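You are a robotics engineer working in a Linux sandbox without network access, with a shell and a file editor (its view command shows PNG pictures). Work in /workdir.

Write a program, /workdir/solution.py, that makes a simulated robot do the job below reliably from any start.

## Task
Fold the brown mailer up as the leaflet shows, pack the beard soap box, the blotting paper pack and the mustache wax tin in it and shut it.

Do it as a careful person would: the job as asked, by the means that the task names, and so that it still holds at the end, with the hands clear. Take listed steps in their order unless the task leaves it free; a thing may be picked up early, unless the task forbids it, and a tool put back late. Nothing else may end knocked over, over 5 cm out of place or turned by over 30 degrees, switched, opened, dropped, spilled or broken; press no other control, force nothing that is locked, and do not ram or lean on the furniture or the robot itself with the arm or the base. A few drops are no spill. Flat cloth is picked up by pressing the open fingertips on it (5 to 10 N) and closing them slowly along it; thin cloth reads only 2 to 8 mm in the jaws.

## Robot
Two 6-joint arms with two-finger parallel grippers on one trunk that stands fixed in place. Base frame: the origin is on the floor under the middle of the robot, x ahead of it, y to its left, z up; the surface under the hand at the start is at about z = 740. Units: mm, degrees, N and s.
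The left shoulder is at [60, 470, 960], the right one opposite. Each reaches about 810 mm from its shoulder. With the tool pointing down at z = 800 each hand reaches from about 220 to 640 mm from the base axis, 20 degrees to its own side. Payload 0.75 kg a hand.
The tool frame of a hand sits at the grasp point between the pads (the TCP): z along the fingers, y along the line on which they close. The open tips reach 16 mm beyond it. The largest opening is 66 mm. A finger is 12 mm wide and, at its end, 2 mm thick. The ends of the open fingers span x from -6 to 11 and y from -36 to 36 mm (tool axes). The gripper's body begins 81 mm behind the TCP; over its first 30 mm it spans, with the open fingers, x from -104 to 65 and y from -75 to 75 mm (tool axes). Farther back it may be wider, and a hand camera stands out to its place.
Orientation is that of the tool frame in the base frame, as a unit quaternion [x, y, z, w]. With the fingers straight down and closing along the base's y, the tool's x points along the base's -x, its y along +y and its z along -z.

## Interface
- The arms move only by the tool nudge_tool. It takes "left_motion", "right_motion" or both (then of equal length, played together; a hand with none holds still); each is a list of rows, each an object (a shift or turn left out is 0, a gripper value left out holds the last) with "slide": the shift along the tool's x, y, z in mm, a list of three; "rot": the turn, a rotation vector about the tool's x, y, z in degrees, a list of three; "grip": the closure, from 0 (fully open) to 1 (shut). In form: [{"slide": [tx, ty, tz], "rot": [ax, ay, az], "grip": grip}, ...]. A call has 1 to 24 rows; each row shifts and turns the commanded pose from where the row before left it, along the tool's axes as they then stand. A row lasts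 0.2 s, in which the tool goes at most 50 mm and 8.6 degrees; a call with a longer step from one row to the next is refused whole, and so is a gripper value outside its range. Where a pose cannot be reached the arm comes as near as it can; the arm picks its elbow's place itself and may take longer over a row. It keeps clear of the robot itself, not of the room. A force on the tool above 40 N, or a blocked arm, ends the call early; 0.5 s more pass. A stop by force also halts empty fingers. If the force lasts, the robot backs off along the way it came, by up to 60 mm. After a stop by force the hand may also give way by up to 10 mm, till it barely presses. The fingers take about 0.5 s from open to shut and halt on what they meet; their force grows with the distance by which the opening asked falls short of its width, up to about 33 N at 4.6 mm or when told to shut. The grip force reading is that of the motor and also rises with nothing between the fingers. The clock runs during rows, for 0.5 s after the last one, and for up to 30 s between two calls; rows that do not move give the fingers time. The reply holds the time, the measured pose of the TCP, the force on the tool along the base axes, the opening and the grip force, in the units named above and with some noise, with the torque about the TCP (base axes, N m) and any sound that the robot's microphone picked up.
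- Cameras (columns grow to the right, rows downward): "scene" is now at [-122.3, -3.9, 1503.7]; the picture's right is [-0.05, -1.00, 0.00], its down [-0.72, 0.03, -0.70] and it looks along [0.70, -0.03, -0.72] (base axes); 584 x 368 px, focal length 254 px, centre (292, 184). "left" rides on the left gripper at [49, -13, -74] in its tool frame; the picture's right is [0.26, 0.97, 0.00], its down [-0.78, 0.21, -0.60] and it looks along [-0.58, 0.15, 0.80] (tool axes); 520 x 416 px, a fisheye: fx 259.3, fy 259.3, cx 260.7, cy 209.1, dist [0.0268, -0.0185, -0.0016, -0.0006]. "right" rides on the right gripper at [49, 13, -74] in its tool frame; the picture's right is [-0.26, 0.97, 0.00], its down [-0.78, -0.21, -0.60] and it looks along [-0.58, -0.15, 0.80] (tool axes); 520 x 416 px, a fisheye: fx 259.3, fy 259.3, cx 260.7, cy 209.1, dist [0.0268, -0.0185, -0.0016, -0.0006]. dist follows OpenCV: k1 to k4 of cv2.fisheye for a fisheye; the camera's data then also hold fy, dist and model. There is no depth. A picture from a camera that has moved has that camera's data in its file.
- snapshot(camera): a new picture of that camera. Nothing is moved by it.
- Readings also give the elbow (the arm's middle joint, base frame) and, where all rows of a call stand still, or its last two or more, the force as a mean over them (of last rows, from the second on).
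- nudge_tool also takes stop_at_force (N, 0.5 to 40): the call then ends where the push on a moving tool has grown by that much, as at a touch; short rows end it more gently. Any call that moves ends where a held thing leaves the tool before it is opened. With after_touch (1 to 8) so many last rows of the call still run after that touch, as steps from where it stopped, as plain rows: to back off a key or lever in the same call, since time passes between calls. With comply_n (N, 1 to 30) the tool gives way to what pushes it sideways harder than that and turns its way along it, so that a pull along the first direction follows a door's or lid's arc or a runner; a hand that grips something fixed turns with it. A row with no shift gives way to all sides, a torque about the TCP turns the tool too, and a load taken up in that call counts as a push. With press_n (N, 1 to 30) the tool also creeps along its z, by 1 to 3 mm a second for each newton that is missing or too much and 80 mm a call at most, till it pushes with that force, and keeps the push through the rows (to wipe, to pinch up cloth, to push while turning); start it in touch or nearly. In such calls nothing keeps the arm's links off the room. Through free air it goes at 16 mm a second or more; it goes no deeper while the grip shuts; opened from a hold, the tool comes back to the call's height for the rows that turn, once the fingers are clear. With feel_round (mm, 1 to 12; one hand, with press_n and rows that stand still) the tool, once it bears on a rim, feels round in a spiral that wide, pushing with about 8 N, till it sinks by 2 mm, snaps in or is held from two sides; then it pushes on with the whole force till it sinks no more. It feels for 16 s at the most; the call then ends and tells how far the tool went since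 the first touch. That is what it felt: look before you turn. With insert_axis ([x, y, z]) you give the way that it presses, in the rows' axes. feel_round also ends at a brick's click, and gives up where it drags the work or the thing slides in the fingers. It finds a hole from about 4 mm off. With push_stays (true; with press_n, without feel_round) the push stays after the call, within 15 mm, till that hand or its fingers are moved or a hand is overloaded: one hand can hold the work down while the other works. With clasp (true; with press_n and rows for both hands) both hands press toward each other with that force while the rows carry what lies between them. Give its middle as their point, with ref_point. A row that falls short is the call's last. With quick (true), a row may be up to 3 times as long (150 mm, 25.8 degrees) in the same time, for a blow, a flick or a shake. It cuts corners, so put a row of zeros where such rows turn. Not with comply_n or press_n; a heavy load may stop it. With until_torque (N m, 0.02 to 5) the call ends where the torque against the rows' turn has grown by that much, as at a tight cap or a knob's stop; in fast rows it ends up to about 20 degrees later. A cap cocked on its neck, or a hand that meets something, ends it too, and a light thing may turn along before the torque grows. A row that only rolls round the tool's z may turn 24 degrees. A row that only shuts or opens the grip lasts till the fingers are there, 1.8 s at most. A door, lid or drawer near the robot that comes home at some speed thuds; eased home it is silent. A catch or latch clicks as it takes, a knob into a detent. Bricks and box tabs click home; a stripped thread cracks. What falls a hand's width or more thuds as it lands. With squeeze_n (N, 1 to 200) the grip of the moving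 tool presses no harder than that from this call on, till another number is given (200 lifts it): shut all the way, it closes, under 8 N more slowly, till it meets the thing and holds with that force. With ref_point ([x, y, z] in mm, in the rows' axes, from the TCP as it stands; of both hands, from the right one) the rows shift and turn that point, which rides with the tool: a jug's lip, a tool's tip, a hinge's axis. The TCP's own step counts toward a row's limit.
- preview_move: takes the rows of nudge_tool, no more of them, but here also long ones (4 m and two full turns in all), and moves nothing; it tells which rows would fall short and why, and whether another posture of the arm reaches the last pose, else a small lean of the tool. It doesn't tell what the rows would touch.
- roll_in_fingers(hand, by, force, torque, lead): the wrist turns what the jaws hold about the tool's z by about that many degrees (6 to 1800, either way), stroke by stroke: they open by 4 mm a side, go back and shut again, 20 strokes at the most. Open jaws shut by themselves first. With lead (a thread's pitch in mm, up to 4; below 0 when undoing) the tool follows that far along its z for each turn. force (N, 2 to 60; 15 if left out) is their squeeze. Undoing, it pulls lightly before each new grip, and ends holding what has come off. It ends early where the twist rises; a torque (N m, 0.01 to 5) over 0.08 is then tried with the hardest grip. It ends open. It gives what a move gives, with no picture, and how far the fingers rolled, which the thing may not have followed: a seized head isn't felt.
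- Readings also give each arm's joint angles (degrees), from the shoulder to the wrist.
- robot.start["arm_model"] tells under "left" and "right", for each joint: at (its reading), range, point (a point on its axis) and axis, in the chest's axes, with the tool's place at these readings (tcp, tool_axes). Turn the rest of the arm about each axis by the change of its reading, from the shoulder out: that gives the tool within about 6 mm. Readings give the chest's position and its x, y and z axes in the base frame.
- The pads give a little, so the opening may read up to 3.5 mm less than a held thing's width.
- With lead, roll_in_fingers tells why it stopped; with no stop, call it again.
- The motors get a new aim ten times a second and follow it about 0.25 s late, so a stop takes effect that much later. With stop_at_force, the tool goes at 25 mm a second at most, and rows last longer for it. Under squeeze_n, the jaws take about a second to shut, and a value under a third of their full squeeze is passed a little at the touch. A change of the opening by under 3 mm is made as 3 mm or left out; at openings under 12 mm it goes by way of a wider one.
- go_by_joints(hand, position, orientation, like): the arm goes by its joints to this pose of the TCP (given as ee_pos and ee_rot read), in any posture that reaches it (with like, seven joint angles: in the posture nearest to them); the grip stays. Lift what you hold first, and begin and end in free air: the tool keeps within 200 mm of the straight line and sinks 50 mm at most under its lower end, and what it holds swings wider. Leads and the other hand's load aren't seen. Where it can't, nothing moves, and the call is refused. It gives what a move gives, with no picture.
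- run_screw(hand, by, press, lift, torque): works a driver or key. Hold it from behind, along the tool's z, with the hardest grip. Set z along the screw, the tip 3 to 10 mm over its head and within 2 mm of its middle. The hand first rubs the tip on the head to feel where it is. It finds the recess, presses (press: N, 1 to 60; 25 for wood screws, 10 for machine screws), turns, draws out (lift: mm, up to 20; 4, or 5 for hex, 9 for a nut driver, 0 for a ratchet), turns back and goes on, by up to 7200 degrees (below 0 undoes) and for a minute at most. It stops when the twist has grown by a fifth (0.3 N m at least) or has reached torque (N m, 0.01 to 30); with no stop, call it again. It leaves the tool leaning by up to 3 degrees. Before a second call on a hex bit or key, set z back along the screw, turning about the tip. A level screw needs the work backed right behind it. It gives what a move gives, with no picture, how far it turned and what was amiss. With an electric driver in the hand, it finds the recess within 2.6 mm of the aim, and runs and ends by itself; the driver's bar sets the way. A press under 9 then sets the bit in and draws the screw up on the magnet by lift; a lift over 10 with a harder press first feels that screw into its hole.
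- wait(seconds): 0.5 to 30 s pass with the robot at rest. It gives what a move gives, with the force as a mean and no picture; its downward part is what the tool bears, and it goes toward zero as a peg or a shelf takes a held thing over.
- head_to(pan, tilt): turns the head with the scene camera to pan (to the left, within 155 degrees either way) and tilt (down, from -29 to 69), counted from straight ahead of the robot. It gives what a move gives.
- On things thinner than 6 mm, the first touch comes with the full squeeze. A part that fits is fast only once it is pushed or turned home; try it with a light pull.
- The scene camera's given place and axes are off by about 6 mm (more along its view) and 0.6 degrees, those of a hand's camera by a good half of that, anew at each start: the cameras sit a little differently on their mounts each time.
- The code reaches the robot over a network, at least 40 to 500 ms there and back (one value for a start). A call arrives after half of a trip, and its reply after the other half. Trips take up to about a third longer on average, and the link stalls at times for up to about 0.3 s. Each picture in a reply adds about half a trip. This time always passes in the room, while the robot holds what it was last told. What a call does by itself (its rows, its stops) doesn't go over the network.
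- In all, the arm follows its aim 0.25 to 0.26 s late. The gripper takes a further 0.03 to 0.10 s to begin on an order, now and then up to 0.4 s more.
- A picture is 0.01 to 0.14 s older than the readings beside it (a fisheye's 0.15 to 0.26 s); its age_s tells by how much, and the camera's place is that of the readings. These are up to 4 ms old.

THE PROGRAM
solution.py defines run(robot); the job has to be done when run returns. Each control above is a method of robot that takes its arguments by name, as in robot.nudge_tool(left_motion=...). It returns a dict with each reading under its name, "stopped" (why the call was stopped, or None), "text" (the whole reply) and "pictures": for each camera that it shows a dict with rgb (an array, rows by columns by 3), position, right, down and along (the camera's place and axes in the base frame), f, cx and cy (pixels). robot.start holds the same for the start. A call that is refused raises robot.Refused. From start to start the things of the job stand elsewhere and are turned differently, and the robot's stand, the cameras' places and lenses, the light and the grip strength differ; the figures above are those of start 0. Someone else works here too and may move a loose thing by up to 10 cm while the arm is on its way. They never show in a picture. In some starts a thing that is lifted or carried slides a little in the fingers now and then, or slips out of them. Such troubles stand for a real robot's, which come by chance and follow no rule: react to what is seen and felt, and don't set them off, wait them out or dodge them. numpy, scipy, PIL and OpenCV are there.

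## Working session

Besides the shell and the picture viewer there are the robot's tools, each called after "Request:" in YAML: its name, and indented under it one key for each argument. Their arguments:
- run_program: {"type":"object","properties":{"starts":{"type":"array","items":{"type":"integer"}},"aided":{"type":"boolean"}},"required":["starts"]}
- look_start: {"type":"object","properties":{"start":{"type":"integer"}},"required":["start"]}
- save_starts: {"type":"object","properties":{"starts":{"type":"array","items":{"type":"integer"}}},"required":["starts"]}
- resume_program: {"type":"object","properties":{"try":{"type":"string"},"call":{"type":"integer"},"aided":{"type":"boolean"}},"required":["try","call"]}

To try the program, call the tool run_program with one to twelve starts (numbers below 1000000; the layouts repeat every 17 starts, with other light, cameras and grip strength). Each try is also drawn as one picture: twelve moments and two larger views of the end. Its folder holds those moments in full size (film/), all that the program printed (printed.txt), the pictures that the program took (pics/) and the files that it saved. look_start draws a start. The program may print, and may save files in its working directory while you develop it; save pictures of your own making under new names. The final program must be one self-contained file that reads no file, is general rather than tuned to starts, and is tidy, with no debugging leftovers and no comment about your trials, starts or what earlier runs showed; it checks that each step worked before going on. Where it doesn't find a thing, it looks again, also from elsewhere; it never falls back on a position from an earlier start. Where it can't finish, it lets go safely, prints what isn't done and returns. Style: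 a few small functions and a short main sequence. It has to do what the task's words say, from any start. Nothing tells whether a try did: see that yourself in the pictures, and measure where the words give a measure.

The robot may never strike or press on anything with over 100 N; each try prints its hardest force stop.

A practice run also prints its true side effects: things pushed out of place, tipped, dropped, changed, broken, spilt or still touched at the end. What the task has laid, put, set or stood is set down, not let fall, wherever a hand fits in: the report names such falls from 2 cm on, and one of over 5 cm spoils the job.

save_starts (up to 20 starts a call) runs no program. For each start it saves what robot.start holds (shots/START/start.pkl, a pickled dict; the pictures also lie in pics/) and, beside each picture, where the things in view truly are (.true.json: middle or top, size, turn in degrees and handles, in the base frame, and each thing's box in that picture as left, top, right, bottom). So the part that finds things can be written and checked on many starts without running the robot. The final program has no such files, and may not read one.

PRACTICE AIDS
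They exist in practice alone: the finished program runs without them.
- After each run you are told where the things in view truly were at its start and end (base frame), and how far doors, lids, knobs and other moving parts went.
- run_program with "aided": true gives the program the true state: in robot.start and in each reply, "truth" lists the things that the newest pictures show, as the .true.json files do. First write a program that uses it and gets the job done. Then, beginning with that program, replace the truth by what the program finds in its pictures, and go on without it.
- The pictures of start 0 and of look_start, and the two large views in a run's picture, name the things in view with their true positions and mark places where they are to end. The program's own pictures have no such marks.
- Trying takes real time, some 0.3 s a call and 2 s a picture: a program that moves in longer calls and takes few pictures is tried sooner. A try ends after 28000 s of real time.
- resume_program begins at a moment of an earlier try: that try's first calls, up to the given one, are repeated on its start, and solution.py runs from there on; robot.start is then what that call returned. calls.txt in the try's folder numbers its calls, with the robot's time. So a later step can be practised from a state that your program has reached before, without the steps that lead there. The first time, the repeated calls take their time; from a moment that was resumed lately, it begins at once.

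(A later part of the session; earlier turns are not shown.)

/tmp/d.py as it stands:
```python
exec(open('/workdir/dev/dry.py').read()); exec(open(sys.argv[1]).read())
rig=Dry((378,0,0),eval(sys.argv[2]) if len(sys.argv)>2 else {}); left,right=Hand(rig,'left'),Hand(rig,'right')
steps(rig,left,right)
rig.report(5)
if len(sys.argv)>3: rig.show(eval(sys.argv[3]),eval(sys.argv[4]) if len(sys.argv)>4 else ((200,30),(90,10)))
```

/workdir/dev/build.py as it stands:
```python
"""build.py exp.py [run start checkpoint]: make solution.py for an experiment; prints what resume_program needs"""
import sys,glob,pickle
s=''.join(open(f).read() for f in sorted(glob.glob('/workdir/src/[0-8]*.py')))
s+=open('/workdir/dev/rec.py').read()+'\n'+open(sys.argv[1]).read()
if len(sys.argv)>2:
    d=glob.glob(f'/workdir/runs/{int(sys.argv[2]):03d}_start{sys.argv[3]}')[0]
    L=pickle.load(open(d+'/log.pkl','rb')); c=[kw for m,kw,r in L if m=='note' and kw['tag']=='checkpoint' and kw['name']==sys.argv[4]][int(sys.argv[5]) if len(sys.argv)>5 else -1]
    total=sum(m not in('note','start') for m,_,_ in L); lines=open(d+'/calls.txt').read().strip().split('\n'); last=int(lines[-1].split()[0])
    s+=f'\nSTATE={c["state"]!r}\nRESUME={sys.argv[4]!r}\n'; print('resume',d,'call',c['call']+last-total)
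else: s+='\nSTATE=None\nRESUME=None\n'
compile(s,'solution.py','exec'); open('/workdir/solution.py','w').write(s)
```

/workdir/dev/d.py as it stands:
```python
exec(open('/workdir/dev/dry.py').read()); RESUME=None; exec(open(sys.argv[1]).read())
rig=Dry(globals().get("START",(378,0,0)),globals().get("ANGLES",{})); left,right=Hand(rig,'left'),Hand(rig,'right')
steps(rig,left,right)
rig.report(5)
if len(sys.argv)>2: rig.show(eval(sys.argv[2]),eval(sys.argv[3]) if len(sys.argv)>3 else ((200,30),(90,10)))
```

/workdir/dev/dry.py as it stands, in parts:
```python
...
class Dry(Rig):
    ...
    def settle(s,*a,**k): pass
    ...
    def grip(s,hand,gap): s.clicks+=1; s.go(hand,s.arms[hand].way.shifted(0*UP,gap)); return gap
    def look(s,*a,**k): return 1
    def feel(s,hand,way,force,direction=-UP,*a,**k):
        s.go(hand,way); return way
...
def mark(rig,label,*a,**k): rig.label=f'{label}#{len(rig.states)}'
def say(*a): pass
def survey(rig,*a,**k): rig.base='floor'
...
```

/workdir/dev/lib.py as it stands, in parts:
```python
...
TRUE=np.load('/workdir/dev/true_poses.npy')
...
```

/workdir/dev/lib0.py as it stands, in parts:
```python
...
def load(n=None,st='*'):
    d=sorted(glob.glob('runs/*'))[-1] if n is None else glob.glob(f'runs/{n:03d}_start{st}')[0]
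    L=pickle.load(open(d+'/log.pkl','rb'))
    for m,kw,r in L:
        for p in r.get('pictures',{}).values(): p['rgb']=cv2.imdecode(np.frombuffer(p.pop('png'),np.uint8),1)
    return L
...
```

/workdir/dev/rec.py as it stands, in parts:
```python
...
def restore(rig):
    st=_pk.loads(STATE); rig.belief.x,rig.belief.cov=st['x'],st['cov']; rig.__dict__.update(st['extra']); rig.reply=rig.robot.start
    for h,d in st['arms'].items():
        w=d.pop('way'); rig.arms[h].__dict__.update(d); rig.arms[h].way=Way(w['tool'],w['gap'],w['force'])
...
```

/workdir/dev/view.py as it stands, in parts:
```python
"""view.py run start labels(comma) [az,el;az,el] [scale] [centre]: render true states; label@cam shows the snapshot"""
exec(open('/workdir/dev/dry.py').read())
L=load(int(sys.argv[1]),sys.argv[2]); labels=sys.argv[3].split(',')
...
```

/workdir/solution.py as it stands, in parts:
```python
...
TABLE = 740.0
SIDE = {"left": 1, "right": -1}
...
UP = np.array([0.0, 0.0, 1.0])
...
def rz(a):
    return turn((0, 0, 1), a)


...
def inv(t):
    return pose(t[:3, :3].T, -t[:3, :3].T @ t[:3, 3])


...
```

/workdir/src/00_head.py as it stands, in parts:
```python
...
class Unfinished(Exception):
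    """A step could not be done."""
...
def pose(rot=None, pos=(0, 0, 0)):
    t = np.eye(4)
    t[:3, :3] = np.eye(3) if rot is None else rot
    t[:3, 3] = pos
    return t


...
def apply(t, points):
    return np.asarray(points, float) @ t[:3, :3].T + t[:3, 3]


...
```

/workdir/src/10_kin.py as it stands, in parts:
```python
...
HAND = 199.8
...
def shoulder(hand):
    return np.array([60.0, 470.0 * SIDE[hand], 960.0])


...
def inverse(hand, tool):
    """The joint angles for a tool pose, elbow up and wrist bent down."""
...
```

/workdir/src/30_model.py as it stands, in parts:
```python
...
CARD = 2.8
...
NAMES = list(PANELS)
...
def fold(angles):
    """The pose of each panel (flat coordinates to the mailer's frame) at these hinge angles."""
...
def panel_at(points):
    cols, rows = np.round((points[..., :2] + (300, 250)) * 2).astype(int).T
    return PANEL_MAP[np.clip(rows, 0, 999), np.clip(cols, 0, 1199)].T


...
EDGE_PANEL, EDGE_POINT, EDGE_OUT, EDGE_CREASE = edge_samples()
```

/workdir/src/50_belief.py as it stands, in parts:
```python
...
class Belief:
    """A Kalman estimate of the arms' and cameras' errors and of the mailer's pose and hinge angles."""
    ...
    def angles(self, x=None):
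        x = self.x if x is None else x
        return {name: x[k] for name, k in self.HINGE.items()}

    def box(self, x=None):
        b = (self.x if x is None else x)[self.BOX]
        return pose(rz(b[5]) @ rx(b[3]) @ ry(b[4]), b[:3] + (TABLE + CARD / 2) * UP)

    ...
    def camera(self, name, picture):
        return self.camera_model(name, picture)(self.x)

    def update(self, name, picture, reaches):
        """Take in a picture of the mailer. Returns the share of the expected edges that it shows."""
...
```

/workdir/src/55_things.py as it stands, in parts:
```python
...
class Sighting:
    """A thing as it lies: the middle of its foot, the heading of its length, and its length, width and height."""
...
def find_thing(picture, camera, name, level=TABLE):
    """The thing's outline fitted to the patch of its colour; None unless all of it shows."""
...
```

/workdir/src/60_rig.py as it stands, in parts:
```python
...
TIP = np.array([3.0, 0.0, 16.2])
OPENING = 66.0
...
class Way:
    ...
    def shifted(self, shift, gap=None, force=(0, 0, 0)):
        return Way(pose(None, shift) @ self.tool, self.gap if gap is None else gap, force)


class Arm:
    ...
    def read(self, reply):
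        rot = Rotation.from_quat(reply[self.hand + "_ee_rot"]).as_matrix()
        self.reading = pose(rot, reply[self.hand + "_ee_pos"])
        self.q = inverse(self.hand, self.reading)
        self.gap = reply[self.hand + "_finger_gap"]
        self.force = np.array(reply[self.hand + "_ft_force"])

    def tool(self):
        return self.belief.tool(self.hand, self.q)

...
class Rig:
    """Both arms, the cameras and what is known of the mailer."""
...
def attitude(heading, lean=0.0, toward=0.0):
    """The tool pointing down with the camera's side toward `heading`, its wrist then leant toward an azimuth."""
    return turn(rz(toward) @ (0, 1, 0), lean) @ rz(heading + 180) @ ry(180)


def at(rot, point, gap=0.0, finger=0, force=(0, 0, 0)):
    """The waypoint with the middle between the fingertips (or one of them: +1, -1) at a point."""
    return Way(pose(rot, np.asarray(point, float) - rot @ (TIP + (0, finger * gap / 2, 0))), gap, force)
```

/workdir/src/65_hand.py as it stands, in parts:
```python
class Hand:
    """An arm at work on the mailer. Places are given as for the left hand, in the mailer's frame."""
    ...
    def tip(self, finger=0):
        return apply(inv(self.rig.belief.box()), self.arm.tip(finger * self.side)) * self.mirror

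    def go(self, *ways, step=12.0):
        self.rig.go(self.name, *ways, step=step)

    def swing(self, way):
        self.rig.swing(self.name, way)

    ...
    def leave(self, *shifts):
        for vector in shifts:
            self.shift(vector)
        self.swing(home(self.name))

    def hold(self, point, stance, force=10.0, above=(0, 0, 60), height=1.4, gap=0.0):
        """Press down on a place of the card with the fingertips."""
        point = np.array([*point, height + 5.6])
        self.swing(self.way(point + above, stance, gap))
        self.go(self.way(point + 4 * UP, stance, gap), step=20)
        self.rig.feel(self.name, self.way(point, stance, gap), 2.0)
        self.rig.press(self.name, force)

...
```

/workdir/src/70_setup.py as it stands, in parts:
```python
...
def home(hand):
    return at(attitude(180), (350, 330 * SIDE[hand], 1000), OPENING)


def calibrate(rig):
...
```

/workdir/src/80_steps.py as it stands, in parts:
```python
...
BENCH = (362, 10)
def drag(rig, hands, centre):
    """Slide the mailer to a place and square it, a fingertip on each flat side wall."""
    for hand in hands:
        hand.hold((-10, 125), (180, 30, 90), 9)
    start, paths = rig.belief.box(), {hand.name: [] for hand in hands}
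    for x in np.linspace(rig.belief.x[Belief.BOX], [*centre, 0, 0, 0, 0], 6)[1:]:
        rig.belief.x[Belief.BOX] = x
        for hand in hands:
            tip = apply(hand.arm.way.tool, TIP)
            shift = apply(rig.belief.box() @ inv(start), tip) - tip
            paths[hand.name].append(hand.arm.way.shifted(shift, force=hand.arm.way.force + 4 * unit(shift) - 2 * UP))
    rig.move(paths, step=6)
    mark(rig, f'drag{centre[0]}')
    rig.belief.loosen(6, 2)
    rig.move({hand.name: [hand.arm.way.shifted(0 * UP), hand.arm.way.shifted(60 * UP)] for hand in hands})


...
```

View /tmp/a.png

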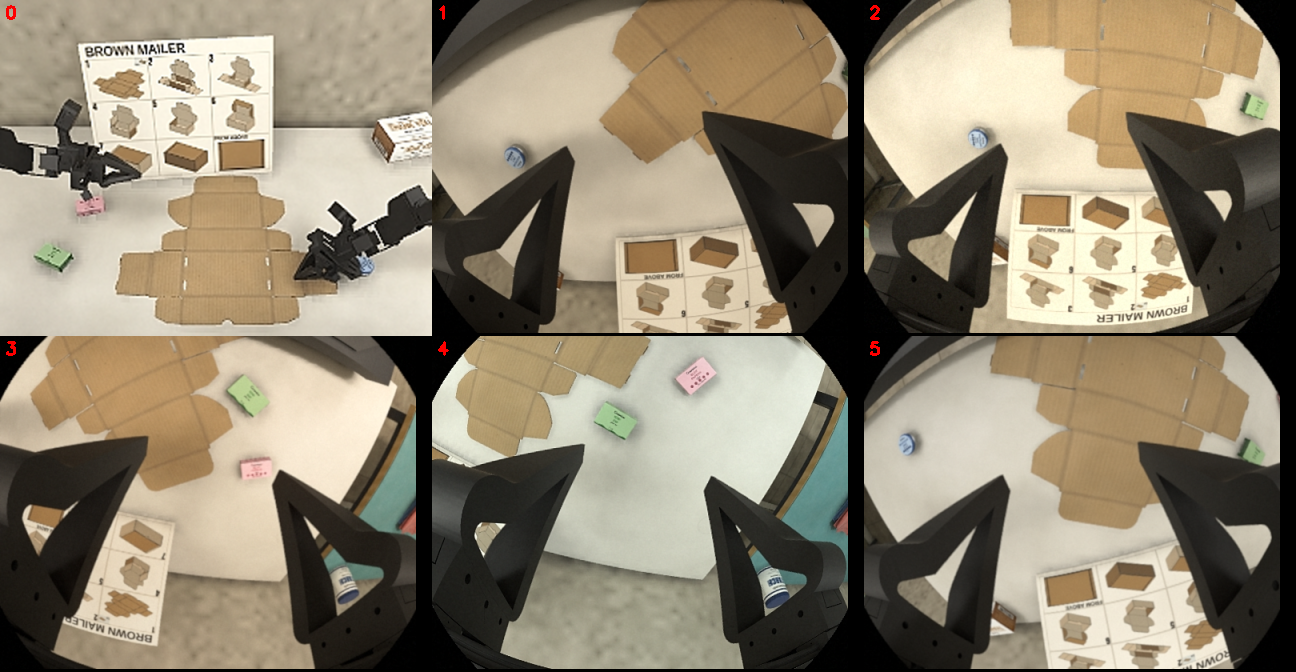

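```bash
cd /workdir; cat > src/85_pack.py <<'E'
# ---------------------------------------------------------------- picking and placing

SLOT = {SOAP: 50, TIN: -50, PAPER: 0}
GRASP_HEIGHT, TILT = 5.0, 15.0
HAND_BOXES = np.array([[(-14, -46, -15), (16, 46, 17)], [(-29, -62, -72), (31, 62, -15)], [(-116, -78, -230), (71, 78, -68)]])


def look_for(rig, camera, name):
    picture = rig.picture(camera)
    thing = find_thing(picture, rig.belief.camera(camera, picture), name)
    report(rig, camera, name, thing)
    return thing


def locate(rig, name):
    """Look for a thing from the head, then from each hand over several parts of the table."""
    thing = look_for(rig, "scene", name)
    for x, y in ((380, 400), (480, 260), (340, 200)):
        for hand, s in SIDE.items():
            if thing is None:
                rig.swing(hand, at(attitude(180), (x, y * s, 1000), OPENING))
                thing = look_for(rig, hand, name) or look_for(rig, "scene", name)
                rig.swing(hand, home(hand))
    if thing is None:
        raise Unfinished(f"the {name} is nowhere to be seen")
    return thing


def bearing(hand, point):
    x, y = (point - shoulder(hand))[:2]
    return np.degrees(np.arctan2(y, x))


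def grasp_way(thing, heading, tilt, gap=OPENING):
    return at(attitude(heading, tilt, heading + 180), thing.place + GRASP_HEIGHT * UP, gap)


def choose_grasp(rig, thing, tilts):
    """The hand, heading and tilt that reach a thing across its width with the most room."""
    poses = fold(rig.belief.angles())
    card = np.concatenate([apply(rig.belief.box() @ poses[n], EDGE_POINT[EDGE_PANEL == k]) for k, n in enumerate(NAMES)])
    ledge = [(175, y, 825) for y in range(-600, 600, 10)]
    obstacles = np.concatenate([card[card[:, 2] > TABLE + 6], ledge])
    headings = range(0, 360, 15) if thing.name == TIN else (thing.heading, thing.heading + 180)
    options = []
    for hand in SIDE:
        for heading in headings:
            for tilt in tilts:
                ways = [grasp_way(thing, heading, tilt).shifted(z * UP) for z in (0, 35, 70, 120)]
                inside = [apply(inv(way.tool), obstacles)[:, None] for way in ways]
                if all(room(hand, way.tool) > 0 for way in ways[:3]) and not any(
                        np.all((p > HAND_BOXES[:, 0]) & (p < HAND_BOXES[:, 1]), 2).any() for p in inside):
                    twist = (SIDE[hand] * (heading - bearing(hand, thing.place))) % 360
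                    score = min(room(hand, ways[0].tool), 20) - abs(tilt - TILT) - abs(twist - 70) / 20 + SIDE[hand] * thing.place[1] / 10
                    options.append((score, hand, heading, tilt))
    return max(options)[1:] if options else None


def pick(rig, thing, hand, heading, tilt):
    """Hover, look again and take hold. Returns the thing as it lay and the heading of the hand, or None."""
    arm = rig.arms[hand]
    rig.swing(hand, grasp_way(thing, heading, tilt).shifted(150 * UP))
    for height in (70, 35):
        rig.go(hand, grasp_way(thing, heading, tilt).shifted(height * UP), step=25)
        seen = look_for(rig, hand, thing.name)
        turned = 0 if seen is None or thing.name == TIN else (seen.heading - heading + 90) % 180 - 90
        if seen is None or np.linalg.norm(seen.place - thing.place) > 30 or abs(turned) > 20:
            return seen, None
        thing, heading = seen, heading + turned
    way = grasp_way(thing, heading, tilt)
    rig.go(hand, way.shifted(8 * UP), step=10)
    rig.settle(hand, 1.5)
    rig.go(hand, way, step=5)
    rig.grip(hand, 0)
    rig.go(hand, arm.way.shifted(30 * UP), step=10)
    return thing, heading if holds(arm, thing) else None


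def holds(arm, thing):
    return abs(arm.gap - thing.size[1] + 1) < 6


def carry(rig, hand, start, end, point, tilt):
    """Move a held thing level to a point while the hand turns from one heading to another within the wrist's range."""
    origin = apply(rig.arms[hand].way.tool, TIP)
    first, last = (start - bearing(hand, origin)) % 360, (end - bearing(hand, point)) % 360
    ways = []
    for t in np.linspace(0, 1, 9)[1:]:
        place = origin + t * (point - origin)
        heading = bearing(hand, place) + first + t * (last - first)
        ways.append(at(attitude(heading, tilt, heading + 180), place))
    rig.go(hand, *ways, step=20)


def set_down(rig, hand, way, thing):
    """Lower a held thing until it stands, and let go."""
    arm = rig.arms[hand]
    rig.go(hand, way.shifted(12 * UP), step=10)
    rig.settle(hand, 1.5)
    if not holds(arm, thing):
        return False
    rig.feel(hand, way.shifted(8 * UP), 3.0, reach=20, step=1.2)
    say('down', thing.name, arm.tip() - apply(way.tool, TIP), arm.gap, arm.force)
    rig.go(hand, arm.way.shifted(1 * UP))
    rig.grip(hand, thing.size[1] + 6)
    rig.go(hand, arm.way.shifted(-25 * arm.way.tool[:3, 2]), step=6)
    return True


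def put_in(rig, hand, thing, heading):
    """Carry a held thing over the side wall and set it in its place, the hand leaning away from the wall."""
    hand, slot = Hand(rig, hand), SLOT[thing.name] * SIDE[hand]
    lean = 13 * np.sign(slot)
    stance = 0, np.hypot(TILT, lean), np.degrees(np.arctan2(-lean, -TILT))
    level, gate = GRASP_HEIGHT + CARD / 2, apply(rig.belief.box(), (-10, 260 * hand.side, 35))
    carry(rig, hand.name, heading, rig.belief.x[Belief.BOX][5], gate, TILT)
    over = [hand.way(np.array([-6, v, z]), (0, TILT, 180)) for v, z in ((175, 35), (150, 85), (slot - 1.5 * lean, 85))]
    hand.go(*over, step=20)
    if not holds(hand.arm, thing):
        return False
    rig.look(hand.name)
    hand.go(hand.way(np.array([0, slot - lean, 60]), stance))
    done = set_down(rig, hand.name, hand.way(np.array([2, slot, level]), stance), thing)
    hand.go(hand.way(np.array([-6, slot - 1.5 * lean, 90]), stance, hand.arm.way.gap))
    hand.go(hand.way(np.array([-20, 60, 170]), (0, TILT, 180), OPENING), step=25)
    return done


def pack(rig, name):
    thing = locate(rig, name)
    for _ in range(4):
        hand, heading, tilt = choose_grasp(rig, thing, [TILT])
        seen, heading = pick(rig, thing, hand, heading, tilt)
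        done = heading is not None and put_in(rig, hand, seen, heading)
        truth(rig, 'scene ' + hand, 'packed ' + name); things(rig)
        rig.swing(hand, home(hand))
        if done:
            return
        thing = locate(rig, name)
E
cat >> src/10_kin.py <<'E'
def room(hand, tool):
    """How far a tool pose is from the limits of the arm, roughly in degrees."""
    q, reach = inverse(hand, tool), np.linalg.norm(apply(tool, (0, 0, -HAND)) - shoulder(hand))
    return min((592 - reach) / 2, 2 * (66 - q[1]), q[2] - 22, 168 - abs(q[3]), q[4] - 20, 120 - q[4], 166 - abs(q[5]))


E
cat >> dev/rec.py <<'E'
def true_things(rig): return {t['name']:t for t in (rig.robot.last.get('truth') or []) if t['name'] in SIZE}
def report(rig,camera,name,thing):
    t=true_things(rig).get(name)
    if thing is None: say('see',camera,name[:5],None)
    elif t and VERBOSE: say('see',camera,name[:5],'err',thing.place[:2]-t['centre'][:2],round((thing.heading-t['yaw']+90)%180-90)*(name!=TIN),'miss',round(thing.miss,1),'!'*(thing.size!=SIZE[name]))
def things(rig):
    b=[t for t in rig.robot.last.get('truth') or [] if t['name']=='brown mailer']; B=inv(pose(rz(b[0]['yaw']+90),b[0]['centre']) if b else rig.belief.box())
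    say('things',*[f"{n[:5]} {apply(B,t['centre']).round()} yaw {(t['yaw']+np.degrees(np.arctan2(B[1,0],B[0,0]))+90)%180-90:.0f} tilt {t['tilt']}" for n,t in true_things(rig).items()])
VERBOSE=True
E
cat > dev/e20.py <<'E'
START=(360,-30,0); ANGLES={'back':89,'front':90,**{f'{h} {n}':90 for h in SIDE for n in ('outer','top','inner','front ear','back ear')}}
def steps(rig,left,right):
    for n in (SOAP,TIN,PAPER): pack(rig,n); mark(rig,n)
def main(robot):
    rig=Rig(robot); restore(rig); left,right=Hand(rig,'left'),Hand(rig,'right')
    steps(rig,left,right)
E
cat >> dev/dry.py <<'E'
PLACES={SOAP:(407,363,-117),PAPER:(553,312,105),TIN:(384,-289,0)}
def look_for(rig,camera,name): x,y,h=PLACES[name]; return Sighting(name,SIZE[name],(x,y,TABLE),h)
def holds(arm,thing): arm.way.gap=thing.size[1]; return True
def truth(*a): pass
def things(*a): pass
_put=put_in
def put_in(rig,hand,thing,heading):
    global at
    _at=at; at=lambda rot,point,gap=0.0,*a,**k:_at(rot,point,gap or thing.size[1],*a,**k)
    try: return _put(rig,hand,thing,heading)
    finally: at=_at
E
python3 dev/d.py dev/e20.py
```

```text
 [0-201] l: reach 573 j2 55 roll -26..0 bend 28..85 twist -114..26
     l:f-/Linner 2@128, l:f-/Ltop 3@128
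beard soap box#202 [202-382] r: reach 520 j2 45 roll -26..0 bend 23..81 twist -120..26
     r:f+/Rinner 2@320, r:f+/Rtop 4@320
mustache wax tin#383 [383-598] l: reach 570 j2 55 roll -24..0 bend 28..94 twist -114..26
```

```bash
cd /workdir; sed -i 's/SLOT = {SOAP: 50, TIN: -50/SLOT = {SOAP: 49, TIN: -49/; s/lean = 13 \*/lean = 16 */' src/85_pack.py; python3 dev/d.py dev/e20.py; python3 dev/build.py dev/e20.py 40 15 "seated right"
```

```text
 [0-203] l: reach 588 j2 58 roll -26..0 bend 28..92 twist -114..26
beard soap box#204 [204-386] r: reach 534 j2 47 roll -26..0 bend 23..81 twist -120..26
mustache wax tin#387 [387-602] l: reach 570 j2 55 roll -24..0 bend 28..94 twist -114..26
resume /workdir/runs/040_start15 call 555
```

Request:
resume_program:
  try: "/workdir/runs/040_start15"
  call: 555
  aided: true

```text
start 15: the program ran to its end; ended at 1167 s after 117 calls; force stops 0; side effects: worder box left side is still touched; blotting paper pack was let fall 3 cm into its place; picture: runs/042_start15/film.png
truly, at the start (base frame, mm): brown mailer middle [318.0, -7.0, 741.0], turned -86.0 degrees; beard soap box middle [407.0, 363.0, 750.0], turned -117.0 degrees; brown mailer inside top [322.0, -7.0, 743.0], turned -86.0 degrees; blotting paper pack middle [553.0, 312.0, 749.0], turned 105.0 degrees; mustache wax tin middle [384.0, -289.0, 749.0], turned -163.0 degrees; brown mailer left inner wall middle [305.0, 186.0, 741.0], turned to 0.0 degrees (shut 90.0, open 0.0); brown mailer left wall top middle [307.0, 152.0, 741.0], turned to 0.0 degrees (shut 90.0, open 0.0); brown mailer right front ear middle [239.0, -128.0, 741.0], turned to -0.0 degrees (shut 90.0, open 0.0); brown mailer right outer wall middle [326.0, -132.0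, 741.0], turned to -0.0 degrees (shut 90.0, open 0.0); brown mailer left back ear middle [397.0, 113.0, 741.0], turned to 0.0 degrees (shut 90.0, open 0.0); brown mailer front wall middle [230.0, -13.0, 741.0], turned to 0.0 degrees (shut 90.0, open 0.0); brown mailer left outer wall middle [309.0, 117.0, 741.0], turned to -0.0 degrees (shut 90.0, open 0.0); brown mailer right wall top middle [328.0, -167.0, 741.0], turned to 0.0 degrees (shut 90.0, open 0.0); brown mailer right inner wall middle [331.0, -201.0, 741.0], turned to 0.0 degrees (shut 90.0, open 0.0); brown mailer right back ear middle [412.0, -116.0, 741.0], turned to 0.0 degrees (shut 90.0, open 0.0); brown mailer left lid wing middle [485.0, 109.0, 741.0], turned to 0.0 degrees (shut 90.0, open 0.0)
truly, at the end (base frame, mm): brown mailer middle [248.0, 94.0, 741.0], turned -80.0 degrees; beard soap box middle [260.0, 147.0, 753.0], turned -170.0 degrees; brown mailer inside top [252.0, 95.0, 743.0], turned -80.0 degrees; blotting paper pack middle [361.0, -47.0, 749.0], turned -2.0 degrees; mustache wax tin middle [359.0, -92.0, 749.0], turned 41.0 degrees; brown mailer left lid wing middle [243.0, 200.0, 841.0], turned to -1.2 degrees (shut 90.0, open 0.0); brown mailer left wall top middle [232.0, 183.0, 804.0], turned to 91.7 degrees (shut 90.0, open 0.0); brown mailer lid middle [262.0, 96.0, 840.0], turned to 49.1 degrees (shut 90.0, open 0.0); brown mailer left inner wall middle [233.0, 179.0, 773.0], turned to 87.6 degrees (shut 90.0, open 0.0); brown mailer tuck flap middle [200.0, 85.0, 894.0], turned to -0.3 degrees (shut 90.0, open 0.0); brown mailer back wall middle [303.0, 104.0, 773.0], turned to 90.4 degrees (shut 90.0, open 0.0); brown mailer right lid wing middle [279.0, -7.0,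 840.0], turned to 1.5 degrees (shut 90.0, open 0.0); brown mailer front wall middle [192.0, 84.0, 773.0], turned to 89.8 degrees (shut 90.0, open 0.0); brown mailer right wall top middle [263.0, 5.0, 804.0], turned to 93.1 degrees (shut 90.0, open 0.0); brown mailer right inner wall middle [263.0, 9.0, 773.0], turned to 86.2 degrees (shut 90.0, open 0.0); brown mailer right outer wall middle [264.0, 2.0, 773.0], turned to 89.6 degrees (shut 90.0, open 0.0)
truly, parts that move: brown mailer left inner wall turns from 90 (shut) to 0 (open) degrees: 0 at the start, 0 to 98.7 on the way, 87.6 at the end; brown mailer left wall top turns from 90 (shut) to 0 (open) degrees: 0 at the start, 0 to 92.2 on the way, 91.7 at the end; brown mailer right front ear turns from 90 (shut) to 0 (open) degrees: -0 at the start, -0 to 89.5 on the way, 89.5 at the end; brown mailer right outer wall turns from 90 (shut) to 0 (open) degrees: -0 at the start, -0 to 90.4 on the way, 89.6 at the end; brown mailer left back ear turns from 90 (shut) to 0 (open) degrees: 0 at the start, 0 to 89.5 on the way, 89.5 at the end; brown mailer front wall turns from 90 (shut) to 0 (open) degrees: 0 at the start, 0 to 89.8 on the way, 89.8 at the end; brown mailer left outer wall turns from 90 (shut) to 0 (open) degrees: -0 at the start, -0 to 89.6 on the way, 89.6 at the end; brown mailer right wall top turns from 90 (shut) to 0 (open) degrees: 0 at the start, 0 to 94.8 on the way, 93.1 at the end
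```

```bash
cd /workdir; dev/ss
```

```text
/workdir/runs/042_start15
[0] see scene beard err [-0.6  2.5] 3 miss 0.3 
[1] see left beard err [-2.4  2.4] 0 miss 0.4 
[2] see left beard err [-2.1  2.7] 1 miss 0.3 
[3] down beard soap box [ 2.7 -2.3  6.8] 41.2 [-3.8  4.4  3.6]
[5] T packed beard soap box front 90 back 89 Louter 90 Ltop 80 Linner 99 LfrontE 90 LbackE 90 Rtop 88 | box 359 -40 741 -1 0 bel [358.9 -39.7  -1. ] F [ 1 -4  0] [1 0 0]
[5] things beard [ 4. 46. 12.] yaw 2 tilt 0 blott [188. 355.   8.] yaw -74 tilt 0 musta [  16. -244.    8.] yaw 29 tilt 0
[6] T beard soap box Louter 90 Ltop 80 LfrontE 90 Router 90 Rtop 88 Rinner 91 RbackE 90 | box 359 -40 741 -1 0 bel [358.9 -39.7  -1. ] F [ 2 -2  0] [1 1 0]
[7] see scene musta err [4.3 0.2] 0 miss 0.4 
[8] see right musta err [0.2 1.5] 0 miss 0.5 
[9] see right musta err [-0.   1.8] 0 miss 0.4 
[11] T packed mustache wax tin front 90 back 91 lid 4 Ltop 80 Router 90 Rtop 88 Rinner 91 RbackE 90 | box 276 56 742 -35 0 bel [358.9 -39.7  -1. ] F [0 1 1] [-1 -4  0]
[11] things beard [ 3. 46. 11.] yaw 3 tilt 0 blott [ 80. 369.   7.] yaw -40 tilt 0 musta [ 235. -208.    7.] yaw 47 tilt 0
[12] see scene musta err [3.5 0.2] 0 miss 0.4 
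[13] see right musta err [-0.   1.9] 0 miss 0.5 
[14] see right musta err [-0.1  1.5] 0 miss 0.4 
[15] down mustache wax tin [ 2.6 -0.2 12.8] 40.2 [ 1.  -0.8 31.4]
[17] T packed mustache wax tin front 90 back 89 lid 44 Ltop 92 Router 90 Rtop 94 Rinner 86 RbackE 90 | box 270 62 741 -9 0 bel [358.9 -39.7  -1. ] F [0 0 1] [2 3 0]
[17] things beard [22. 50. 12.] yaw 0 tilt 0 blott [240. 291.   8.] yaw -66 tilt 0 musta [ 112. -138.    8.] yaw 50 tilt 0
[18] T mustache wax tin front 90 back 89 lid 44 Louter 90 Ltop 92 Linner 88 Rtop 94 RbackE 90 | box 270 62 741 -9 0 bel [358.9 -39.7  -1. ] F [0 0 0] [2 2 1]
[19] see scene blott err [-0.6  2.9] -3 miss 0.2 
[20] see left blott err [-1.8  2.3] 1 miss 0.2 
[21] see left blott err [-1.6  2.6] 1 miss 0.5 
[22] down blotting paper pack [ 0.9 -5.1 20.7] 36.6 [-3.1  1.6 29.1]
[24] T packed blotting paper pack front 90 back 90 lid 49 Ltop 92 Linner 88 Router 90 Rtop 93 Rinner 86 | box 248 94 741 10 0 bel [358.9 -39.7  -1. ] F [ 2 -4 -1] [0 0 0]
[24] things beard [21. 50. 12.] yaw 0 tilt 0 blott [  87. -158.    8.] yaw -12 tilt 0 musta [  77. -202.    8.] yaw 31 tilt 0
[25] T blotting paper pack front 90 back 90 lid 49 Louter 90 Ltop 92 Linner 88 Rtop 93 Rinner 86 | box 248 94 741 10 0 bel [358.9 -39.7  -1. ] F [ 2 -3  0] [1 0 0]
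```

```bash
cd /workdir; cat > /tmp/m.py <<'E'
exec(open('/workdir/dev/lib.py').read())
L=load(42,15); k=0
for m,kw,r in L:
    if m=='note' and kw['tag']=='say': k+=1
    if 6<=k<=11:
        if m=='note' and kw['tag']=='moved': print('  moved',kw['h'],apply(kw['want'],TIP).round(),apply(kw['tool'],TIP).round(),kw['ft'])
        elif m not in('note','start'):
            b=[t['centre'] for t in r.get('truth') or [] if t['name']=='brown mailer']
            print(m,len(kw.get('right_motion',[])),r['right_finger_gap'],r['stopped'],r.get('heard'),b)
E
python3 /tmp/m.py
```

```text
nudge_tool 0 66.0 None None [[359.0, -40.0, 741.0]]
nudge_tool 0 66.0 None None [[359.0, -40.0, 741.0]]
  moved left [ 350.  330. 1000.] [ 349.  330. 1001.] [2.5, -1.6, 0.3]Traceback (most recent call last):
  File "/tmp/m.py", line 9, in <module>
    print(m,len(kw.get('right_motion',[])),r['right_finger_gap'],r['stopped'],r.get('heard'),b)
                                           ~^^^^^^^^^^^^^^^^^^^^
KeyError: 'right_finger_gap'
```

```bash
cd /workdir; sed -i "s/r\['right_finger_gap'\],r\['stopped'\]/r.get('right_finger_gap'),r.get('stopped')/" /tmp/m.py; python3 /tmp/m.py | tail -n +5
```

```text
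snapshot 0 None None None [[359.0, -40.0, 741.0]]
nudge_tool 7 66.0 None None [[359.0, -40.0, 741.0]]
  moved right [ 375. -284.  895.] [ 376. -284.  894.] [-1.3, -0.7, 0.6]
nudge_tool 4 66.0 None None [[359.0, -40.0, 741.0]]
  moved right [ 375. -284.  815.] [ 375. -283.  814.] [0.7, 0.5, 1.8]
snapshot 0 None None None [[359.0, -40.0, 741.0]]
nudge_tool 2 66.0 None None [[359.0, -40.0, 741.0]]
  moved right [ 371. -282.  780.] [ 372. -282.  778.] [0.0, -0.5, 1.5]
snapshot 0 None None None [[359.0, -40.0, 741.0]]
nudge_tool 3 66.0 None None [[359.0, -40.0, 741.0]]
  moved right [ 371. -282.  753.] [ 371. -282.  752.] [1.1, 0.3, 1.5]
nudge_tool 2 66.0 None None [[359.0, -40.0, 741.0]]
  moved right [ 371. -282.  745.] [ 370. -282.  744.] [0.8, 0.8, 1.2]
nudge_tool 1 39.8 None None [[359.0, -40.0, 741.0]]
nudge_tool 4 39.8 None None [[359.0, -40.0, 741.0]]
  moved right [ 371. -282.  775.] [ 372. -282.  774.] [-1.0, -0.1, -2.7]
nudge_tool 24 39.8 None None [[307.0, -26.0, 741.0]]
  moved right [ 344. -300.  776.] [ 346. -299.  777.] [1.8, 2.2, -2.5]
nudge_tool 15 0.0 stopped in row 6 (right hand): the held thing left the tool; the commanded pose is now the measured one None [[307.0, -26.0, 741.0]]
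nudge_tool 10 0.0 None None [[276.0, 54.0, 742.0]]
  moved right [352. -65. 826.] [353. -67. 824.] [-0.8, -4.1, 0.5]
snapshot 0 None None None [[276.0, 56.0, 742.0]]
snapshot 0 None None None [[276.0, 56.0, 742.0]]
```

```bash
cd /workdir; python3 - <<'E'
s=open('src/85_pack.py').read()
a=s.index('def carry('); b=s.index('def set_down(')
s=s[:a]+'''def carry(rig, hand, start, end, point, tilt):
    """Move a held thing level to a point, and there turn the hand to a heading the way that the wrist can go."""
    origin = apply(rig.arms[hand].way.tool, TIP)
    first, last = (start - bearing(hand, origin)) % 360, (end - bearing(hand, point)) % 360
    stages = [(place, first) for place in np.linspace(origin, point, 4)[1:]]
    stages += [(point, twist) for twist in np.linspace(first, last, 2 + int(abs(last - first) / 20))[1:]]
    headings = [bearing(hand, place) + twist for place, twist in stages]
    rig.go(hand, *[at(attitude(h, tilt, h + 180), place) for h, (place, _) in zip(headings, stages)])


'''+s[b:]
s=s.replace("(-10, 260 * hand.side, 35)","(-40, 310 * hand.side, 35)")
s=s.replace("score = min(room(hand, ways[0].tool), 20)","score = min(room(hand, ways[0].tool), 8)")
a=s.index('def pack(')
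s=s[:a]+'''def card_distance(box, place):
    """How far a place is from the flat blank."""
    local = apply(inv(box), place)
    return np.linalg.norm(EDGE_POINT[:, :2] - local[:2], axis=1).min() * (panel_at(local) == 255)


def out_of_the_way(rig, place):
    return abs(place[1]) > np.interp(place[0], (490, 560), (335, 270)) and card_distance(rig.belief.box(), place) > 60


def park(rig, thing, others):
    """Set a thing down beside the work, turned so that it is easy to take again."""
    hand, heading, tilt = choose_grasp(rig, thing, (15, 5, 25, 35, -15, -25, -35))
    seen, heading = pick(rig, thing, hand, heading, tilt)
    if heading is not None:
        places = [np.array([x, y * SIDE[hand], TABLE]) for x in range(320, 521, 20) for y in (365, 400, 435)]
        places = [p for p in places if out_of_the_way(rig, p) and all(np.linalg.norm(p - o.place) > 105 for o in others)]
        place = min(places, key=lambda p: np.linalg.norm(p - seen.place))
        end = bearing(hand, place) + SIDE[hand] * np.clip((SIDE[hand] * (heading - bearing(hand, seen.place))) % 360, 50, 310)
        carry(rig, hand, heading, end, place + 35 * UP, tilt)
        set_down(rig, hand, at(attitude(end, tilt, end + 180), place + GRASP_HEIGHT * UP), seen)
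    rig.go(hand, rig.arms[hand].way.shifted(110 * UP, OPENING))
    rig.swing(hand, home(hand))


def clear_bench(rig):
    for _ in range(8):
        things = [locate(rig, name) for name in SIZE]
        in_the_way = [t for t in things if not out_of_the_way(rig, t.place) or not choose_grasp(rig, t, [TILT])]
        if not in_the_way:
            return
        park(rig, in_the_way[0], [t for t in things if t is not in_the_way[0]])
    raise Unfinished("the things could not be moved out of the way")


'''+s[a:]
open('src/85_pack.py','w').write(s)

s=open('src/80_steps.py').read()
s=s.replace('''    for hand in hands:
        hand.hold((-10, 125), (180, 30, 90), 9)
''','''    for hand in hands:
        askew = hand.side * rig.belief.x[Belief.BOX][5]
        points = (-10, 125), (35, 125), (88, 112), (175, 105)
        point = next((p for p in points if apply(rig.belief.box(), (*p, 0) * hand.mirror)[0] > 260), points[-1])
        hand.hold(point, (180 - askew, 30, 90 - askew), 9)
''')
open('src/80_steps.py','w').write(s)
E
cat > dev/e21.py <<'E'
def steps(rig,left,right):
    clear_bench(rig); mark(rig,'parked'); things(rig)
    drag(rig,(left,right),BENCH); left.leave(); right.leave(); survey(rig); mark(rig,'bench','scene left right')
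def main(robot):
    rig=Rig(robot); left,right=Hand(rig,'left'),Hand(rig,'right')
    calibrate(rig); mark(rig,'cal'); steps(rig,left,right)
E
cat > /tmp/d.py <<'E'
exec(open('/workdir/dev/dry.py').read())
TT=lambda s:{t['name']:t for c in ('scene','left','right') for t in json.load(open(f'shots/{s}/pics/000_{c}.true.json'))['things']}
_sd=set_down
def set_down(rig,hand,way,thing):
    p=apply(way.tool,TIP); y=way.tool[:3,1]; PLACES[thing.name]=(p[0],p[1],np.degrees(np.arctan2(y[1],y[0]))+90); print('   parked',thing.name[:5],hand,p[:2].round(),end=';'); return _sd(rig,hand,way,thing)
for s in eval(sys.argv[1]):
    T=TT(s); PLACES.update({n:(*T[n]['centre'][:2],T[n]['yaw']) for n in SIZE}); x,y,a=TRUE[s]
    rig=Dry((x,y,a+90)); left,right=Hand(rig,'left'),Hand(rig,'right'); rig.label=f'\n{s} park'
    clear_bench(rig); rig.label='   drag'; mark=lambda *a:None; drag(rig,(left,right),BENCH); rig.report(5)
E
python3 /tmp/d.py "range(17)"
```

```text
   parked musta right [ 320. -365.];
0 park [0-115] r: reach 414 j2 30 roll -12..0 bend 45..81 twist -31..26
   drag [116-242] l: reach 411 j2 31 roll 1..86 bend 23..80 twist -41..25 r: reach 421 j2 37 roll 1..58 bend 26..80 twist -11..25
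   parked beard left [380. 365.];   parked musta right [ 440. -365.];
1 park [0-240] l: reach 485 j2 40 roll -8..0 bend 53..83 twist -24..26 r: reach 436 j2 33 roll -24..0 bend 39..81 twist -91..26
   drag [241-360] l: reach 411 j2 31 roll 1..80 bend 24..80 twist -38..25 r: reach 415 j2 36 roll 1..58 bend 26..80 twist -11..25
   parked blott left [420. 365.];   parked musta right [ 500. -365.];
2 park [0-240] l: reach 465 j2 37 roll -3..0 bend 60..82 twist -8..26 r: reach 512 j2 44 roll -21..0 bend 45..81 twist -96..26
   drag [241-371] l: reach 462 j2 42 roll 1..74 bend 24..80 twist -31..25 r: reach 422 j2 37 roll 1..58 bend 27..80 twist -11..25Traceback (most recent call last):
  File "/tmp/d.py", line 9, in <module>
    clear_bench(rig); rig.label='   drag'; mark=lambda *a:None; drag(rig,(left,right),BENCH); rig.report(5)
    ~~~~~~~~~~~^^^^^
  File "/workdir/src/85_pack.py", line 158, in clear_bench
    park(rig, in_the_way[0], [t for t in things if t is not in_the_way[0]])
    ~~~~^^^^^^^^^^^^^^^^^^^^^^^^^^^^^^^^^^^^^^^^^^^^^^^^^^^^^^^^^^^^^^^^^^^
  File "/workdir/src/85_pack.py", line 144, in park
    place = min(places, key=lambda p: np.linalg.norm(p - seen.place))
ValueError: min() iterable argument is empty
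```

```bash
cd /workdir; python3 - <<'E'
s=open('src/85_pack.py').read()
a=s.index('def card_distance('); b=s.index('def park(')
s=s[:a]+'''def out_of_the_way(rig, place):
    """Whether a thing there is clear of the hands' work and of the blank on its way to the bench."""
    boxes = [pose(rz(x[5]), x[:3]) for x in np.linspace(rig.belief.x[Belief.BOX], (*BENCH, 0, 0, 0, 0), 6)]
    swept = np.concatenate([apply(box, EDGE_POINT) for box in boxes])
    return abs(place[1]) > np.interp(place[0], (490, 560), (335, 270)) and np.linalg.norm((swept - place)[:, :2], axis=1).min() > 50


'''+s[b:]
s=s.replace("for x in range(320, 521, 20) for y in (365, 400, 435)]","for x in range(300, 541, 20) for y in range(365, 486, 30)]").replace("> 105 for o in others","> 100 for o in others")
open('src/85_pack.py','w').write(s)
E
python3 /tmp/d.py "range(3,17)" | cut -c1-200
```

```text
   parked beard left [300. 425.];   parked musta right [ 360. -365.];
3 park [0-249] l: reach 414 j2 18 roll 0..25 bend 33..81 twist 26..56 r: reach 414 j2 29 roll -30..0 bend 30..81 twist -93..26
   drag [250-410] l: reach 462 j2 42 roll 1..77 bend 30..80 twist -61..24 r: reach 496 j2 47 roll 0..58 bend 26..80 twist -11..39
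   parked beard left [480. 365.];   parked musta right [ 300. -365.];
4 park [0-231] l: reach 452 j2 35 roll -22..0 bend 44..81 twist -89..26 r: reach 414 j2 20 roll -23..0 bend 35..81 twist -56..26
   drag [232-363] l: reach 411 j2 31 roll 1..67 bend 27..80 twist -32..25 r: reach 422 j2 37 roll 1..58 bend 19..80 twist -6..26
   parked blott left [320. 365.];   parked musta right [ 320. -365.];
5 park [0-202] l: reach 414 j2 27 roll -13..0 bend 45..81 twist -33..26 r: reach 414 j2 22 roll -23..0 bend 37..81 twist -58..26
   drag [203-325] l: reach 412 j2 35 roll 1..76 bend 21..80 twist -25..25 r: reach 412 j2 33 roll 1..69 bend 23..80 twist -21..25
   parked beard left [480. 365.];   parked musta right [ 440. -365.];
6 park [0-253] l: reach 477 j2 39 roll -19..0 bend 51..81 twist -74..26 r: reach 442 j2 34 roll -24..0 bend 39..81 twist -91..26
   drag [254-386] l: reach 411 j2 31 roll 1..69 bend 27..80 twist -36..25 r: reach 413 j2 34 roll 1..60 bend 19..80 twist -11..26
   parked blott left [460. 365.];   parked musta right [ 480. -365.];
7 park [0-248] l: reach 474 j2 38 roll -17..0 bend 53..81 twist -61..26 r: reach 473 j2 38 roll -22..0 bend 42..81 twist -97..26
   drag [249-373] l: reach 411 j2 35 roll 1..76 bend 24..80 twist -32..25 r: reach 413 j2 33 roll 1..66 bend 21..80 twist -12..25
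   parked musta right [ 340. -365.];
8 park [0-136] r: reach 414 j2 23 roll -33..0 bend 27..81 twist -95..26
   drag [137-258] l: reach 412 j2 31 roll 1..74 bend 21..80 twist -22..25 r: reach 435 j2 38 roll 1..58 bend 27..80 twist -11..25
   parked blott left [400. 365.];   parked musta right [ 440. -365.];
9 park [0-262] l: reach 414 j2 28 roll -27..0 bend 33..81 twist -94..26 r: reach 425 j2 32 roll -24..0 bend 38..81 twist -93..26
   drag [263-389] l: reach 411 j2 35 roll 1..77 bend 24..80 twist -34..25 r: reach 412 j2 33 roll 1..73 bend 18..80 twist -14..25
   parked beard left [320. 365.];   parked musta right [ 420. -365.];
10 park [0-229] l: reach 414 j2 23 roll -20..0 bend 39..81 twist -52..26 r: reach 414 j2 28 roll -26..0 bend 34..81 twist -97..26
   drag [230-372] l: reach 412 j2 32 roll 1..61 bend 27..80 twist -27..24 r: reach 465 j2 42 roll 0..58 bend 22..80 twist -11..41
   drag [0-130] l: reach 411 j2 31 roll 1..84 bend 23..80 twist -38..25 r: reach 487 j2 45 roll 1..58 bend 27..80 twist -11..25
   parked blott left [500. 365.];
12 park [0-180] l: reach 570 j2 61 roll 0..103 bend 11..81 twist 26..156
   drag [181-324] l: reach 524 j2 52 roll 1..61 bend 27..80 twist -16..26 r: reach 411 j2 33 roll 1..81 bend 24..80 twist -41..25
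   parked beard left [420. 365.];   parked musta right [ 400. -365.];
13 park [0-260] l: reach 458 j2 36 roll -24..0 bend 40..81 twist -85..26 r: reach 416 j2 31 roll -26..0 bend 36..81 twist -88..26
   drag [261-386] l: reach 411 j2 31 roll 1..87 bend 21..80 twist -37..25 r: reach 424 j2 37 roll 1..58 bend 27..80 twist -11..25
   parked blott left [360. 365.];   parked musta right [ 460. -365.];
14 park [0-244] l: reach 414 j2 26 roll -22..0 bend 41..81 twist -62..26 r: reach 457 j2 36 roll -23..0 bend 41..81 twist -93..26
   drag [245-365] l: reach 413 j2 31 roll 1..61 bend 27..80 twist -18..25 r: reach 413 j2 33 roll 1..62 bend 23..80 twist -11..25
   parked musta right [ 380. -365.];
15 park [0-129] r: reach 414 j2 27 roll -28..0 bend 33..81 twist -88..26
   drag [130-248] l: reach 412 j2 31 roll 1..71 bend 22..80 twist -20..25 r: reach 412 j2 33 roll 1..69 bend 24..80 twist -21..25
   parked blott left [300. 425.];   parked musta right [ 460. -365.];
16 park [0-258] l: reach 414 j2 19 roll -10..0 bend 28..81 twist -64..26 r: reach 485 j2 40 roll -23..0 bend 42..81 twist -91..26
   drag [259-388] l: reach 413 j2 34 roll 1..61 bend 27..80 twist -17..25 r: reach 422 j2 37 roll 1..60 bend 21..80 twist -7..25
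```

```bash
cd /workdir; python3 dev/build.py dev/e21.py
```

```text
(no output)
```

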